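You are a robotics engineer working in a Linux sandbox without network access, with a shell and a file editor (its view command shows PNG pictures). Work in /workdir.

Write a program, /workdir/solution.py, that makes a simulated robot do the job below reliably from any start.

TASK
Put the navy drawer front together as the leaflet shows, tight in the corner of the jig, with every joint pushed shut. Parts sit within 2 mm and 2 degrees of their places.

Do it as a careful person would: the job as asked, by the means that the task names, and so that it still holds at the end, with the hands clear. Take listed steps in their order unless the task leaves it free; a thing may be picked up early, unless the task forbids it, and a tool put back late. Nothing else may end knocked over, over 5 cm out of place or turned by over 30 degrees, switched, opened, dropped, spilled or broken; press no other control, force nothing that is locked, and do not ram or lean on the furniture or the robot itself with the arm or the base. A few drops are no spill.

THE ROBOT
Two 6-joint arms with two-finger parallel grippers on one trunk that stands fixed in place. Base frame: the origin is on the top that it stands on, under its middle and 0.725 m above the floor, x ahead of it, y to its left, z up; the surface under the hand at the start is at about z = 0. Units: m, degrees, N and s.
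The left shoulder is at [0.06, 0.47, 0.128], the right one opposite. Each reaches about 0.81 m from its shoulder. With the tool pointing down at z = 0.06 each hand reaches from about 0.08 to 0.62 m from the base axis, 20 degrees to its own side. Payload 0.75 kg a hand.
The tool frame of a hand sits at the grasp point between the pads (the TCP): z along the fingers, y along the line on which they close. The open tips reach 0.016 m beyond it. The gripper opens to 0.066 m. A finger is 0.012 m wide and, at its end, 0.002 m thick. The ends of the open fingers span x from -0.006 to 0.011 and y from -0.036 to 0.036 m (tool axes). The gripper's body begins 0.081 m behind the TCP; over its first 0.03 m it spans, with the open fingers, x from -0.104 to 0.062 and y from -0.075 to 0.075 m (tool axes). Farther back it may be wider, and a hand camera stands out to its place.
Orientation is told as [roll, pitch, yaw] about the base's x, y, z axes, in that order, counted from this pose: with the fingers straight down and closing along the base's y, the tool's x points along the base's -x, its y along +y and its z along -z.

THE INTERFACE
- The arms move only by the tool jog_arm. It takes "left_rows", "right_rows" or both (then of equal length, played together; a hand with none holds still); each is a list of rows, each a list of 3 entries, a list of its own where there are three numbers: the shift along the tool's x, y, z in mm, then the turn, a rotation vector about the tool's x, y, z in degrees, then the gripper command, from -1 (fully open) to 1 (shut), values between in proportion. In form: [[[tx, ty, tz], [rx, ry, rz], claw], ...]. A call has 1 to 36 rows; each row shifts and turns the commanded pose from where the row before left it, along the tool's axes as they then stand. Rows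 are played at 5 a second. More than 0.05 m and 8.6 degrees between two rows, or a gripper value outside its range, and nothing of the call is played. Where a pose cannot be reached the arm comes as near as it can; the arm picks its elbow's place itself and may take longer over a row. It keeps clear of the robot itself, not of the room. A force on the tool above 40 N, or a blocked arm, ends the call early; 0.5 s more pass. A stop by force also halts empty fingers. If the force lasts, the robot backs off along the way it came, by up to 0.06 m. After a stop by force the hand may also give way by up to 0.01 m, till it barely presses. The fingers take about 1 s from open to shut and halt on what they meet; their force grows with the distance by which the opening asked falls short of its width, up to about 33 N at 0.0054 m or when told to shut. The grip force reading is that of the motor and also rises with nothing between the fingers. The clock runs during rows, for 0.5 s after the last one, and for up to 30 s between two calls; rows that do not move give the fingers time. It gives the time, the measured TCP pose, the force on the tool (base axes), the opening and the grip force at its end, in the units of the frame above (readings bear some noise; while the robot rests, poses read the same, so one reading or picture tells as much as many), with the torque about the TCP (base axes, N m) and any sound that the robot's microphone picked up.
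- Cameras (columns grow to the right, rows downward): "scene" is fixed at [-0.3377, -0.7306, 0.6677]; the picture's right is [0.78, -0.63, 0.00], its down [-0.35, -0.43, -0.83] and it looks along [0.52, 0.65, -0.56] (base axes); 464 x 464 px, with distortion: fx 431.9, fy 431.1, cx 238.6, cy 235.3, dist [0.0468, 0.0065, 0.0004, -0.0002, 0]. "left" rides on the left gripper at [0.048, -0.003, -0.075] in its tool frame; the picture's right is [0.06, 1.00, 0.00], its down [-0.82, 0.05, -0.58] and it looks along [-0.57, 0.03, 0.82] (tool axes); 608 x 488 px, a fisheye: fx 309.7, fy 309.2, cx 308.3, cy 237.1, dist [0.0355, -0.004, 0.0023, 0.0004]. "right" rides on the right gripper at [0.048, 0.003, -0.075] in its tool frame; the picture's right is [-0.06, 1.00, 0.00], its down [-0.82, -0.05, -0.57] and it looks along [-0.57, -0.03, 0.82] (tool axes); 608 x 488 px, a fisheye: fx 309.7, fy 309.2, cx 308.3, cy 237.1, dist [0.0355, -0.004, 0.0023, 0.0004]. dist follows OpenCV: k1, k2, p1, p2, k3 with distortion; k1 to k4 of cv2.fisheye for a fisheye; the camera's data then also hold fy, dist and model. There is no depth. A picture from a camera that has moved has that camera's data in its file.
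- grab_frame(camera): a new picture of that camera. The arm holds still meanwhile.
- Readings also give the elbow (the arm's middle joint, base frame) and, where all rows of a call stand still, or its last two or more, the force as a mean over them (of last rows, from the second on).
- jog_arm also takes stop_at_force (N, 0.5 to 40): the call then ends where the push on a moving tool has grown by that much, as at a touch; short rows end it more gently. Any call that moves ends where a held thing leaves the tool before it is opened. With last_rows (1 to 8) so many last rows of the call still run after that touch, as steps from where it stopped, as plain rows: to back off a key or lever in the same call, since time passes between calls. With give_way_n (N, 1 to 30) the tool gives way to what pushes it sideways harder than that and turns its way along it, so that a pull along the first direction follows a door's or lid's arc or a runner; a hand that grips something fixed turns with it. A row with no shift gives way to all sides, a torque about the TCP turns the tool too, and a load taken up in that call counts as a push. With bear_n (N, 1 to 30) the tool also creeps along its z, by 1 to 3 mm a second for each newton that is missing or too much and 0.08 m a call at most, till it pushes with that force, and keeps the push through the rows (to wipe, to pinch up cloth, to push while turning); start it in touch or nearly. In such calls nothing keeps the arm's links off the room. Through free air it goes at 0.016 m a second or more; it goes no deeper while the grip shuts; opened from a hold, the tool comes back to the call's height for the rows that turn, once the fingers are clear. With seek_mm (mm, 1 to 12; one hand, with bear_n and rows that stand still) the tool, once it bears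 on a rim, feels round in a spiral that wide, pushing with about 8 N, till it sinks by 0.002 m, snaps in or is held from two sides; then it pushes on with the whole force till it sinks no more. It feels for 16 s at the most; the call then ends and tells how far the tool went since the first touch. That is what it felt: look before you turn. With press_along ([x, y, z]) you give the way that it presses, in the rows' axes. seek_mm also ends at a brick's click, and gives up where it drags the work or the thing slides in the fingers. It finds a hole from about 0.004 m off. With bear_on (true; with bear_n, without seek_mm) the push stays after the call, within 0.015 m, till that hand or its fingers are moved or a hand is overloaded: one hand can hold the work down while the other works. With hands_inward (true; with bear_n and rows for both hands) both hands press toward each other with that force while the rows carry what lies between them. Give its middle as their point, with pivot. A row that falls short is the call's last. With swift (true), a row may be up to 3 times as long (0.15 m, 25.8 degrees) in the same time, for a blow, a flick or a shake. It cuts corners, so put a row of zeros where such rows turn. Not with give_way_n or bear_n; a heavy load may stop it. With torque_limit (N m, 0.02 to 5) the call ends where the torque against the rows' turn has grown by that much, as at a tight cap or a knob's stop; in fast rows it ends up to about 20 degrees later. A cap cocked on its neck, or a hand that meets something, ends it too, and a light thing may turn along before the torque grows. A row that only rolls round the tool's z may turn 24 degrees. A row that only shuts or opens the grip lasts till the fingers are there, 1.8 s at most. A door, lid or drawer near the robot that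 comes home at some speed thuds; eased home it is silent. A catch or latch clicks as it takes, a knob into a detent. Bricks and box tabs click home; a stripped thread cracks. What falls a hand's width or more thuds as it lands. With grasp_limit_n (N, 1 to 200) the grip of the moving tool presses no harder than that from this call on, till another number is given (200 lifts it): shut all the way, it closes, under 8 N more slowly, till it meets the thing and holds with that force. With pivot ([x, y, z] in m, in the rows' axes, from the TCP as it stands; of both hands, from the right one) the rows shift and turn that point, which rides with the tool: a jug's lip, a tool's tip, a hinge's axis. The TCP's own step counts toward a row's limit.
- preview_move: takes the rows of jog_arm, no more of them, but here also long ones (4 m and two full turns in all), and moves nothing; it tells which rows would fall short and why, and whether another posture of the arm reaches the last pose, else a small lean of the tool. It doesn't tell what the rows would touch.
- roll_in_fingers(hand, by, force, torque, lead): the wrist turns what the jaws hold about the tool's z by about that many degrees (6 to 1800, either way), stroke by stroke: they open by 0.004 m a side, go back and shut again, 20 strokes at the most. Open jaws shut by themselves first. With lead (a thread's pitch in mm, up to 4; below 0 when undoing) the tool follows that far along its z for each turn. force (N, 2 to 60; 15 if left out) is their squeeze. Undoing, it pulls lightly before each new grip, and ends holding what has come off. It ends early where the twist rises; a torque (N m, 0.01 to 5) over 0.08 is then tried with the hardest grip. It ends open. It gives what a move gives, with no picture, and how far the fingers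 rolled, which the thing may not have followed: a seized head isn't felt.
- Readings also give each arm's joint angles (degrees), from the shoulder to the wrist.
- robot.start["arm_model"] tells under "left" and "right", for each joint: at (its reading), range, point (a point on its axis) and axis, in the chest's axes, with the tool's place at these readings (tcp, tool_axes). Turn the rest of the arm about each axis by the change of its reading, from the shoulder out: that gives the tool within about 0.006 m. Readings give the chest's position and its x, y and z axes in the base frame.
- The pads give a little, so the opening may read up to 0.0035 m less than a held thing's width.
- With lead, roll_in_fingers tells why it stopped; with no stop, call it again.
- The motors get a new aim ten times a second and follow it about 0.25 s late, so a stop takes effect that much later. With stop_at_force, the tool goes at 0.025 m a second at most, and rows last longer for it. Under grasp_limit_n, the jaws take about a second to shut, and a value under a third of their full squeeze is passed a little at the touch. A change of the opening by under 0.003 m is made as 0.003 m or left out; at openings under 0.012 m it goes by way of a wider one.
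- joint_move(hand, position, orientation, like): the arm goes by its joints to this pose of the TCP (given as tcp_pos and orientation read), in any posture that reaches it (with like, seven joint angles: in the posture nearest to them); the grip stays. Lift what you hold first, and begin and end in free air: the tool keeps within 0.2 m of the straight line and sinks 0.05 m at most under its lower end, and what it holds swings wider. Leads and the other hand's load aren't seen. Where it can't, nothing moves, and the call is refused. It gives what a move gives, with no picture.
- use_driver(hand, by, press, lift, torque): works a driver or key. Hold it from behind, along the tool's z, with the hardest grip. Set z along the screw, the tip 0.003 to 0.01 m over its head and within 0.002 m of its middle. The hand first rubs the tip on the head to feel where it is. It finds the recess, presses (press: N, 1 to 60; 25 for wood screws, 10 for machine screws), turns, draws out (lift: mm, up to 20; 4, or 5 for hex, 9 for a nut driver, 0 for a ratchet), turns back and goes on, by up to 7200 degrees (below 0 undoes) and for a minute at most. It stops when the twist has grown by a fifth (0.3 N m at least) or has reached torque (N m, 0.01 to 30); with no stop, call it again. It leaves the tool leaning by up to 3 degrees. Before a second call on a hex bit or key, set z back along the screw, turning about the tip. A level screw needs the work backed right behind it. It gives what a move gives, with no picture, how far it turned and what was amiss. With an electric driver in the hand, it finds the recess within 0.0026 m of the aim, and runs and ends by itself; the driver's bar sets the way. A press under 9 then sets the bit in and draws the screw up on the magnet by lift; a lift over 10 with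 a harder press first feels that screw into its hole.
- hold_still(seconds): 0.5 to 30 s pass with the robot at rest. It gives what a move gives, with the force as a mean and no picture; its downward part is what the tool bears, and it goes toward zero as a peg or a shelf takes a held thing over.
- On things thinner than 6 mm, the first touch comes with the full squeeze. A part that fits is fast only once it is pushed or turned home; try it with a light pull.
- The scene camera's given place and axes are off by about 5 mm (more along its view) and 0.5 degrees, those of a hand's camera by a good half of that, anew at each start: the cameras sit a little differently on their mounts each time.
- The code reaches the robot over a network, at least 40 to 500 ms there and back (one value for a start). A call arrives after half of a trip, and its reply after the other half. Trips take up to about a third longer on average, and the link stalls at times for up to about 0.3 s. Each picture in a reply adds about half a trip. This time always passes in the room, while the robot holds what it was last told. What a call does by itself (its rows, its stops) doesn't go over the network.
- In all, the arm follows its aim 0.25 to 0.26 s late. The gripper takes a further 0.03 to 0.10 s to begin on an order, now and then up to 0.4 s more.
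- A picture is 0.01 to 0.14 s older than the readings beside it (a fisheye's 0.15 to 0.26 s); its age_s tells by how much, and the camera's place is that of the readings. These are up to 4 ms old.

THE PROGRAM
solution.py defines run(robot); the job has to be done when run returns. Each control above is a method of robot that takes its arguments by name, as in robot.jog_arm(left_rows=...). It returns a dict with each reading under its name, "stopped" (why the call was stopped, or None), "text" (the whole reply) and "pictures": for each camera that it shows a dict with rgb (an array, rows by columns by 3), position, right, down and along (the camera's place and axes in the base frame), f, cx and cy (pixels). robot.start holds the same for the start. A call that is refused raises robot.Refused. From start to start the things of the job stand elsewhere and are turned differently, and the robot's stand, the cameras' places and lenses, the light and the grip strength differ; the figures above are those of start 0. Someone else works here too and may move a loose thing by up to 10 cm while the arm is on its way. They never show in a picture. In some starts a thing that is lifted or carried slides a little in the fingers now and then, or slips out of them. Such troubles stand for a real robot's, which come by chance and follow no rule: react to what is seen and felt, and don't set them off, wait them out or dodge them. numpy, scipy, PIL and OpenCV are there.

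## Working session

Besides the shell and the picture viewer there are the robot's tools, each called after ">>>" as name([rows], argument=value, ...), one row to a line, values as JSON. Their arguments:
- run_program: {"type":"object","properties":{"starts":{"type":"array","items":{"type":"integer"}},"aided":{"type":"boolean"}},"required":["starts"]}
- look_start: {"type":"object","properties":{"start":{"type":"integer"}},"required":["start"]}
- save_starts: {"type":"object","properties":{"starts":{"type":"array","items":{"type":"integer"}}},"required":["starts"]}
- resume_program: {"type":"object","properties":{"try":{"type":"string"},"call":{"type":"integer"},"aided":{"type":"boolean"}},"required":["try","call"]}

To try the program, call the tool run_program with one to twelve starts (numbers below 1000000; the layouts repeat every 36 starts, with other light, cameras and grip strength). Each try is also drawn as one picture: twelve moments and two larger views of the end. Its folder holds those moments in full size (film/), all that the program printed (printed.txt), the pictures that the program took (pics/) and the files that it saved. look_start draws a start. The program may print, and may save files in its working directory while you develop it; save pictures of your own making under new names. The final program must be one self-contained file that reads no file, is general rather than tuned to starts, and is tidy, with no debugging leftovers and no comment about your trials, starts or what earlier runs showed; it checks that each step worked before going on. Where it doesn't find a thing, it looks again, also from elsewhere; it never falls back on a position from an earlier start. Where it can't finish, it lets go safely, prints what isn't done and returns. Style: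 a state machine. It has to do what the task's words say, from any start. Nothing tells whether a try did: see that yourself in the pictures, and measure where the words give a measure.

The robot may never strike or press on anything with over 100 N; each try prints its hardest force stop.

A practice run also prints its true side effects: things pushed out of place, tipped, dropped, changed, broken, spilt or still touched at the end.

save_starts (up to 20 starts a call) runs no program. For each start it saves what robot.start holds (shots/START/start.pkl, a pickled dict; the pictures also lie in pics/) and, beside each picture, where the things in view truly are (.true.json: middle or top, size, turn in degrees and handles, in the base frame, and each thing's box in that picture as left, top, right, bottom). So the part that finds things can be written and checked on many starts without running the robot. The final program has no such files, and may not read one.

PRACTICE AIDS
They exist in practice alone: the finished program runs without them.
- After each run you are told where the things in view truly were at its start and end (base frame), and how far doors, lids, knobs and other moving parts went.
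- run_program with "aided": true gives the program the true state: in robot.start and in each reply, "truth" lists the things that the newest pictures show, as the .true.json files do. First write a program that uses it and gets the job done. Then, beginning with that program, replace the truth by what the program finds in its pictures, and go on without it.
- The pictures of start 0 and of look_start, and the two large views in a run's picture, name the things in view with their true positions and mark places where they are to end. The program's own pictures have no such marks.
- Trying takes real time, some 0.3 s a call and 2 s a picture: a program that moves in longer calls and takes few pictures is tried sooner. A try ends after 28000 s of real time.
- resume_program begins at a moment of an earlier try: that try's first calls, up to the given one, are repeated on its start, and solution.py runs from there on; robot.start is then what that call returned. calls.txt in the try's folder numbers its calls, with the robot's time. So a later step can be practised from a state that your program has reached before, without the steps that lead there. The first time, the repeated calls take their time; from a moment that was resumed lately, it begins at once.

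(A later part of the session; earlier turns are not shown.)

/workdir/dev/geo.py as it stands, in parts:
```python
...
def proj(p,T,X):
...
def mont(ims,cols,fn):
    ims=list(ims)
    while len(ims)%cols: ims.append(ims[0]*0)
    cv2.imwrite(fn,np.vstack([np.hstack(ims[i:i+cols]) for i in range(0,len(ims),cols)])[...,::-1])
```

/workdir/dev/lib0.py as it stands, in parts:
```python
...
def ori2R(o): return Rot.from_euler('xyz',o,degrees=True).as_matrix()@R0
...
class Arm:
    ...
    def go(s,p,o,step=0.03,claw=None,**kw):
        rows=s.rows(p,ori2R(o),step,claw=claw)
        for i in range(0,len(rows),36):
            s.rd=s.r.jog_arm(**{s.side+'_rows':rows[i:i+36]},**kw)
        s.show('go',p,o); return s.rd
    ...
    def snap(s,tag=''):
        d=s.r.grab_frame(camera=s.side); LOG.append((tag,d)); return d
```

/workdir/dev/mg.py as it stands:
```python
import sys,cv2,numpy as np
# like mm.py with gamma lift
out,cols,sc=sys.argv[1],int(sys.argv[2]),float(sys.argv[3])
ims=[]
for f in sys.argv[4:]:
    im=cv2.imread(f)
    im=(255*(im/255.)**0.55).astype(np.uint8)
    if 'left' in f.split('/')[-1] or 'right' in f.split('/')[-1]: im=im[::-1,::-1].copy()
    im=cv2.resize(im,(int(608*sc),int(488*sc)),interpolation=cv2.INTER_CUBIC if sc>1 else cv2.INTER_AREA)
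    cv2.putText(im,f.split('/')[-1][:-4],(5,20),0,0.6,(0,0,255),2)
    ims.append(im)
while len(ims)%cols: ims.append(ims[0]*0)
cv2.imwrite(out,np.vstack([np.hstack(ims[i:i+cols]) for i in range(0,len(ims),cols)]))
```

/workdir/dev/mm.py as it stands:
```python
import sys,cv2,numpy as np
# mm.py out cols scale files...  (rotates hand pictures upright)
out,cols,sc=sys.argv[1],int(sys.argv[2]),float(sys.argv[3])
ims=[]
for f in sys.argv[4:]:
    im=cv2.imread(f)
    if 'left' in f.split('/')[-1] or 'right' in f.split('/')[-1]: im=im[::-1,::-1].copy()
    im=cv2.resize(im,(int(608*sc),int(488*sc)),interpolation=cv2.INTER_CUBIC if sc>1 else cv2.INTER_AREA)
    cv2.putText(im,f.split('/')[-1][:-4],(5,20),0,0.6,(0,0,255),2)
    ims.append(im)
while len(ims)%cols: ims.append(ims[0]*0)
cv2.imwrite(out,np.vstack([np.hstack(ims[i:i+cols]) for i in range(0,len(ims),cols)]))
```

View /workdir/v/a.png

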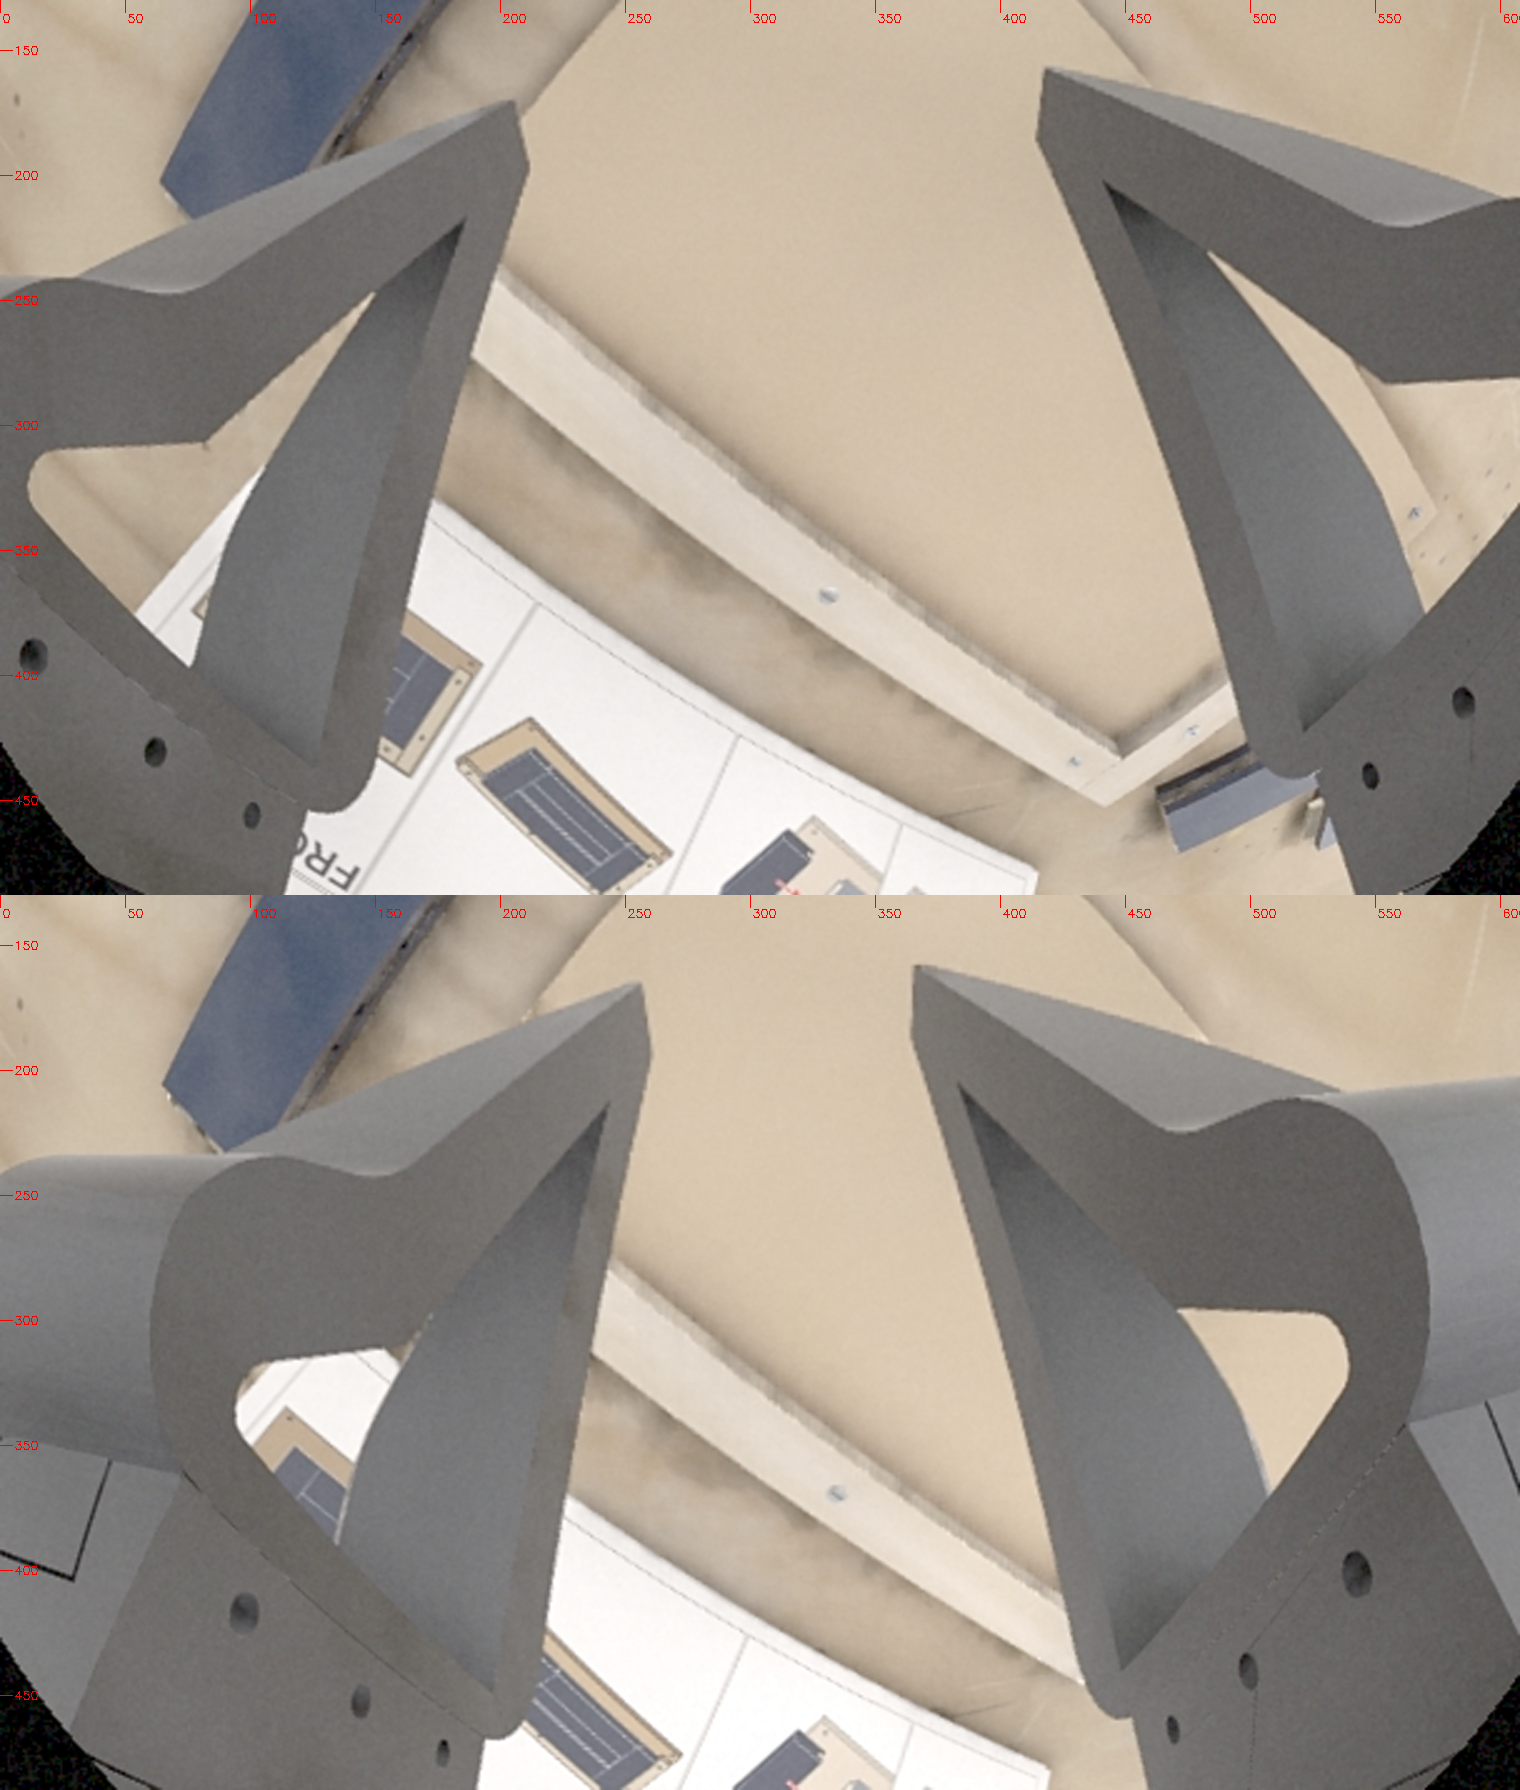

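```bash
cd /workdir; cat > dev/t4.py <<'E'
import sys; sys.path.insert(0,'dev')
from geo import *
from scipy.optimize import least_squares
LOG=pickle.load(open('runs/005_start1/log.pkl','rb'))
p=LOG[19][1]['pictures']['right']
O={('A'):[(514,100),(1044,67),(641,982),(914,965)],
'B':[(530,165),(1035,140),(652,1052),(911,1037)],
'C':[(375,770),(1250,750),(527,1710),(1087,1690)],
'D':[(310,811),(1318,772),(485,1738),(1133,1718)],
'H1':[(465,215),(1103,180),(610,1100),(958,1081)],
'H2':[(320,765),(1304,731),(494,1695),(1122,1671)],
'H3':[(205,441),(1390,383),None,None],
'V':[(175,293),(1398,226),(375,1175),(1180,1132)],
'W':[(65,278),(1515,198),(275,1156),(1297,1098)],
'h1':[(34,655),None,(244,1613),(1356,1573)],
'h2':[(155,751),(1463,702),(361,1701),(1248,1671)],
'h3':[(252,815),(1370,776),(442,1752),(1173,1729)]}
names=list(O)
def mount(x):
    T=np.eye(4);T[:3,:3]=Rot.from_rotvec(x[3:6]).as_matrix()@Rot.from_euler('xyz',[-35.05,0,93.4],degrees=True).as_matrix();T[:3,3]=np.array([.0477,.0029,-.075])+x[:3];return T
def f(x):
    T=mount(x);r=list(x[:3]/0.002)+list(x[3:6]/0.005)
    for i,n in enumerate(names):
        P=x[6+3*i:9+3*i]
        for j,o in enumerate(O[n]):
            if o is None: continue
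            uv=np.array([(o[0]-.75)/2.5,(o[1]-.75-(895 if j>1 else 0))/2.5+130])
            X=np.array([P[0],(P[1]+(0.033 if j<2 else .0165))*(1 if j%2 else -1),P[2]])
            r+=list((proj(p,T,X)-uv)/(0.5 if n not in 'CDVW' else 2))
    return r
x0=np.r_[np.zeros(6),np.tile([0,0.005,-0.02],len(names))]
s=least_squares(f,x0);print(s.cost,s.x[:3]*1000,np.degrees(s.x[3:6]))
for i,n in enumerate(names):print(n,np.round(s.x[6+3*i:9+3*i]*1000,1))
print(np.round(s.fun,1))
E
python3 dev/t4.py
```

```text
28.480120099422642 [ 6.69138992e-08 -1.67330903e+00 -3.91850769e-06] [-1.15612269e-01 -9.77423671e-09  2.24637592e-01]
A [14.1  0.1 13.1]
B [ 4.4  0.  13.2]
C [-22.8   8.2 -56.2]
D [-13.3   7.9 -62.2]
H1 [ 8.2  1.8 -5.3]
H2 [-12.4   7.5 -58.5]
H3 [  6.   18.8 -37.5]
V [ 25.3   6.1 -42. ]
W [ 31.    7.6 -48.2]
h1 [ 17.5   8.2 -65.1]
h2 [  5.8   7.8 -65.2]
h3 [ -6.4   7.9 -65.1]
[ 0.  -0.8 -0.  -0.4 -0.   0.8  0.1 -1.   0.3  0.8  0.4 -0.4  0.3  0.5
  0.8  1.2  0.8 -1.5  0.9 -0.1  0.7  0.2 -0.6  2.9  0.1  0.2  0.9 -1.5
  0.3 -1.6 -0.5 -0.1 -0.5  0.3  0.1  0.2  0.1 -0.3  0.7  0.3  0.7  0.2
 -0.7 -0.2 -0.6 -0.3 -1.9  2.8 -1.5  0.   0.  -1.8 -0.2 -0.7  0.  -0.2
  0.   0.2 -0.  -0.2  0.1  0.1  0.6 -0.   0.5  0.  -0.4 -0.2 -0.9  0.2
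 -1.9 -0.1 -1.4  0.4 -0.1  0.5 -0.5 -0.6 -0.4  0.2 -0.4  0.2 -0.1  0.6
  0.  -0.5 -0.1 -0.2  0.2  0.1  0.2 -0.8  1.   0.8  0.8 -0.2]
```

```bash
cd /workdir; cat >> dev/geo.py <<'E'
def sample(img,uv):
    uv=uv.astype(np.float32); sh=uv.shape[:-1]
    o=cv2.remap(img,uv[...,0].reshape(sh[0],-1),uv[...,1].reshape(sh[0],-1),cv2.INTER_LINEAR,borderMode=cv2.BORDER_REPLICATE)
    return o.reshape(sh+img.shape[2:])
def measure(feat,uv,n,rng,pol=1):
    s=np.arange(-rng-1,rng+1.01,0.5);t=np.stack([-n[:,1],n[:,0]],1)
    prof=sum(sample(feat,uv[:,None]+s[None,:,None]*n[:,None]+k*t[:,None]) for k in(-1.5,0,1.5))/3
    g=(prof[:,4:]-prof[:,:-4])
    g=g*np.reshape(pol,(-1,1)) if np.any(pol) else np.abs(g)
    s=s[2:-2]
    i=np.argmax((g*np.exp(-0.5*(s/(rng*1.2))**2))[:,1:-1],1)+1;k=np.arange(len(i))
    a,b,c=g[k,i-1],g[k,i],g[k,i+1]
    d=np.clip(0.5*(a-c)/np.minimum(a-2*b+c,-1e-6),-1,1)
    return s[i]+0.5*d,b
E
cat > dev/t5.py <<'E'
import sys; sys.path.insert(0,'dev')
from geo import *
from scipy.optimize import least_squares
from scipy.sparse import lil_matrix
P=[]
for s in range(36):
    d=pickle.load(open(f'shots/{s}/start.pkl','rb'))
    for h in('left','right'): P.append((h,d['pictures'][h],0.066,len(P)))
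LOG=pickle.load(open('runs/005_start1/log.pkl','rb'))
for i,o in((19,.066),(20,.0495),(21,.033),(22,.0165)): P.append(('right',LOG[i][1]['pictures']['right'],o,3))
print(set((p['f'],p['cx'],p['cy'],p['fy'],tuple(p['dist'])) for h,p,o,k in P))
def mount(h,x):
    g=1 if h=='right' else -1
    T=np.eye(4);T[:3,:3]=Rot.from_rotvec(x[3:6]).as_matrix()@Rot.from_euler('xyz',[-35.05,0,90+g*3.42],degrees=True).as_matrix();T[:3,3]=np.array([.0477,g*.0029,-.075])+x[:3];return T
# A,B,C,G  for both fingers (right finger has an extra dx,dz offset)
G0=np.array([[12,0.3,16],[2,0,16],[-24,8,-54],[20,25,-28]])*1e-3
def pts(g,o,side,e,t):
    V=g[:12].reshape(4,3).copy();V[:,1]=(V[:,1]+o/2)*side;V[:,0]+=side*g[12];V[:,2]+=side*g[13]
    a,b=V[e[0]],V[e[1]];return a+(b-a)*t[:,None]
EE=[((3,0),np.linspace(0.25,0.95,14)),((0,1),np.linspace(0.2,0.8,5)),((1,2),np.linspace(0.05,0.9,16))]
g=np.r_[G0.ravel(),0,0];M=np.zeros((72,6))
F=[cv2.GaussianBlur(np.sqrt(p['rgb'].astype(np.float32)[...,0]),(0,0),0.6) for h,p,o,k in P]
for it,rng in enumerate((22,16,10,6,4,3,3)):
    obs=[]
    for (h,p,o,k),f in zip(P,F):
        T=mount(h,M[k]);ob=[]
        for side in(-1,1):
            for e,t in EE:
                uv=proj(p,T,pts(g,o,side,e,t));d=proj(p,T,pts(g,o,side,e,t+0.01))-uv;d/=np.linalg.norm(d,axis=1)[:,None]
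                n=np.stack([-d[:,1],d[:,0]],1)*(-side)*-1
                s,b=measure(f,uv,n,rng,1)
                ob.append((uv+s[:,None]*n,n,(b>1.0)*1.0))
        obs.append([np.concatenate(a) for a in zip(*ob)])
    def res(i,g,m):
        h,p,o,k=P[i];X=np.concatenate([pts(g,o,side,e,t) for side in(-1,1) for e,t in EE])
        q,n,w=obs[i];return ((proj(p,mount(h,m),X)-q)*n).sum(1)*w
    # gauss-newton, dense
    for j in range(3):
        H=np.zeros((14+432,)*2);bb=np.zeros(14+432);allr=[]
        for i,(h,p,o,k) in enumerate(P):
            x=np.r_[g,M[k]];r=res(i,g,M[k]);J=np.stack([(res(i,(x+1e-6*e)[:14],(x+1e-6*e)[14:])-r)/1e-6 for e in np.eye(20)],1)
            w=1/(1+(r/(rng/4))**2)/1.0;idx=np.r_[:14,14+6*k:20+6*k];H[np.ix_(idx,idx)]+=J.T@(J*w[:,None]);bb[idx]+=J.T@(r*w);allr.append(r)
        pw=np.r_[np.full(12,1/0.004**2),np.full(2,1/0.001**2),np.tile([1/0.0018**2]*3+[1/0.005**2]*3,72)]
        if it<2: pw[:9]*=100
        x=np.r_[g-np.r_[G0.ravel(),0,0],M.ravel()]
        dx=-np.linalg.solve(H+np.diag(pw),bb+pw*x);g=g+dx[:14];M+=dx[14:].reshape(72,6)
    allr=np.concatenate(allr);print(rng,np.median(np.abs(allr)),np.mean(np.abs(allr)>1),np.round(g*1000,1))
print(M[:,:3].mean(0)*1000,M[:,:3].std(0)*1000,np.abs(M[:,:3]).max(0)*1000,np.degrees(M[:,3:].std(0)),M[3])
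print(M[0::2,:3].mean(0)*1000,M[1::2,:3].mean(0)*1000)
ims=[]
for i in (0,1,8,21,73,74):
    h,p,o,k=P[i];im=p['rgb'].copy()
    for side in(-1,1):
        for e,t in EE:
            for u in proj(p,mount(h,M[k]),pts(g,o,side,e,t)):cv2.circle(im,tuple(np.round(u).astype(int)),1,(0,255,0),-1)
    ims.append(im[100:])
mont(ims,3,'v/a.png')
E
python3 dev/t5.py
```

```text
{(309.7, 308.3, 237.1, 309.2, (np.float64(0.0355), np.float64(-0.004), np.float64(0.0023), np.float64(0.0004)))}
22 0.5810141111951912 0.4030075187969925 [ 10.3   0.3  16.8   0.5   0.1  17.  -25.4   7.2 -54.   17.6  66.  -52.9
  -0.6   0.9]
16 0.24894133975890023 0.2355263157894737 [ 10.4   0.2  16.7   0.2   0.1  16.6 -25.    7.  -53.5  21.   24.2 -41.4
  -0.1   0.1]
10 0.125647675804042 0.06278195488721805 [  8.2   1.1  19.5  -1.2   0.2  17.3 -24.6   6.6 -48.1  18.   21.8 -27.6
  -0.1   0.1]
6 0.10629839959660914 0.05169172932330827 [  8.4   0.9  19.1  -1.2   0.2  17.3 -26.8   7.2 -54.5  18.8  24.2 -33.
  -0.1   0.2]
4 0.094495139439837 0.035338345864661655 [  8.5   0.8  18.8  -1.2   0.2  17.3 -26.1   7.  -52.1  17.6  21.9 -28.
  -0.1   0.2]
3 0.09213367962586494 0.02951127819548872 [  8.5   0.8  18.8  -1.2   0.2  17.3 -26.5   7.1 -53.4  18.   23.  -30.2
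  -0.1   0.2]
3 0.09158531651293701 0.02800751879699248 [  8.6   0.8  18.8  -1.2   0.2  17.3 -26.2   7.  -52.7  17.8  22.6 -29.2
  -0.1   0.2]
[ 0.03098894  0.03473309 -0.01161246] [2.17486774 1.62158272 2.90473603] [5.59033954 3.46013303 7.87442164] [0.14927261 0.10400254 0.17041908] [-0.00529155 -0.00120695  0.00357459  0.00045867  0.00053458  0.00753385]
[ 0.3492562   0.00291482 -0.51766559] [-0.28727832  0.06655136  0.49444068]
```

View /workdir/v/a.png

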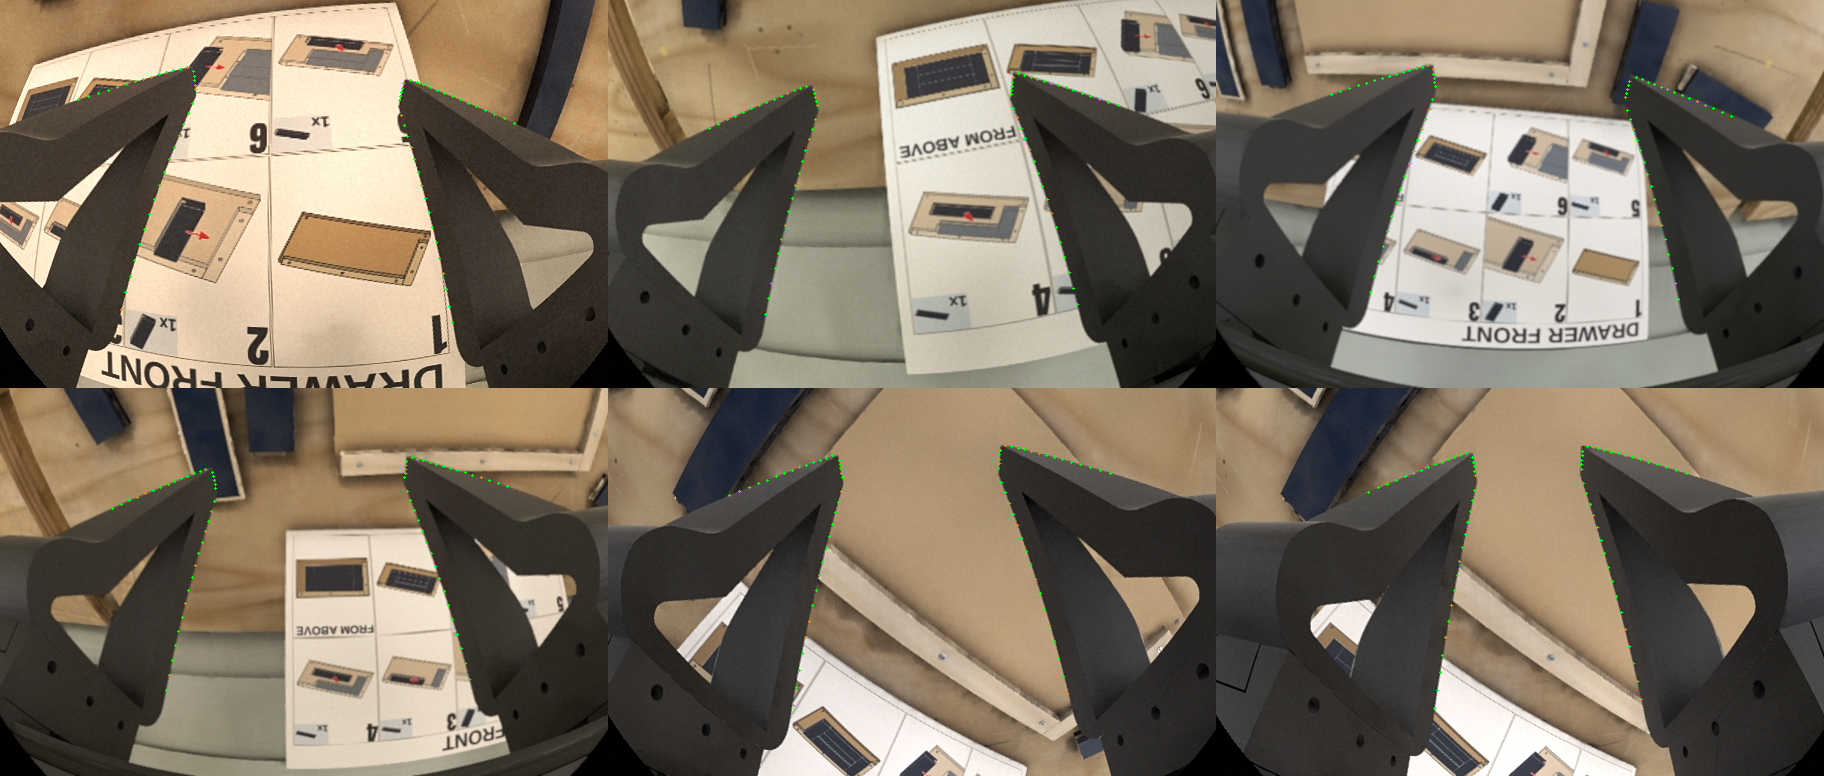

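```bash
cd /workdir
cat dev/lib0.py > solution.py; cat >> solution.py <<'E'
def run(robot):
    L=Arm(robot,'left');R=Arm(robot,'right')
    tr=robot.start['truth']
    lf=[t for t in tr if t['name']=='leaflet'][0]['centre']
    jx,jy=lf[0]-0.29,lf[1]-0.0
    rng=np.random.default_rng(int(abs(lf[0]*1e4)))
    def v(A,p,o,tag):
        g=1 if A.side=='left' else -1
        p=np.array(p,float)
        for i in range(50):
            w=p-0.2*ori2R(o)[:,2]-[0.06,0.47*g,0.128]
            if np.linalg.norm(w)<0.58: break
            p[:2]-=0.005*w[:2]/np.linalg.norm(w[:2])
        A.go(p,o,step=0.04); d=A.snap(tag); LOG[-1]=(tag,d,A.rd)
    for A,B,g in((L,R,1),(R,L,-1)):
        B.go([0.25,-0.42*g,0.28],[0,0,0])
        v(A,[jx,jy+0.05*g,0.28],[0,0,0],'jig')
        v(A,[jx-0.03,jy+0.08*g,0.18],[0,15,0],'jig')
        v(A,[jx-0.03,jy+0.08*g,0.10],[0,0,0],'jig')
        v(A,[jx-0.04,jy+0.08*g,0.10],[0,0,45*g],'jig')
        v(A,[jx-0.03,jy+0.0*g,0.10],[0,0,90*g],'jig')
        v(A,[jx-0.03,jy+0.12*g,0.10],[0,0,90*g],'jig')
        v(A,[jx-0.03,jy+0.12*g,0.10],[0,0,-45*g],'jig')
        v(A,[jx-0.03,jy+0.12*g,0.10],[0,0,-90*g],'jig')
        v(A,[jx-0.03,jy+0.12*g,0.06],[0,0,-90*g],'jig')
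        v(A,[jx-0.03,jy+0.12*g,0.12],[0,0,-90*g],'jig')
        v(A,[jx-0.01,jy+0.12*g,0.12],[0,0,-170*g],'jig')
        A.go(A.p+[0,0,0.03],[0,0,-90*g])
        for t in tr:
            if t['name']=='leaflet' or t['centre'][1]*g<0: continue
            c=np.array(t['centre']);h=(t['yaw']+g*20+90)%180-90-g*20
            d=np.array([np.cos(np.radians(h)),np.sin(np.radians(h)),0])
            v(A,c+[0,0,0.15],[0,0,h],'part')
            v(A,c-0.03*d+[0,0,0.07],[0,0,h],'part')
    pickle.dump((LOG,robot.start),open('log.pkl','wb'))
E
```

```text
(no output)
```

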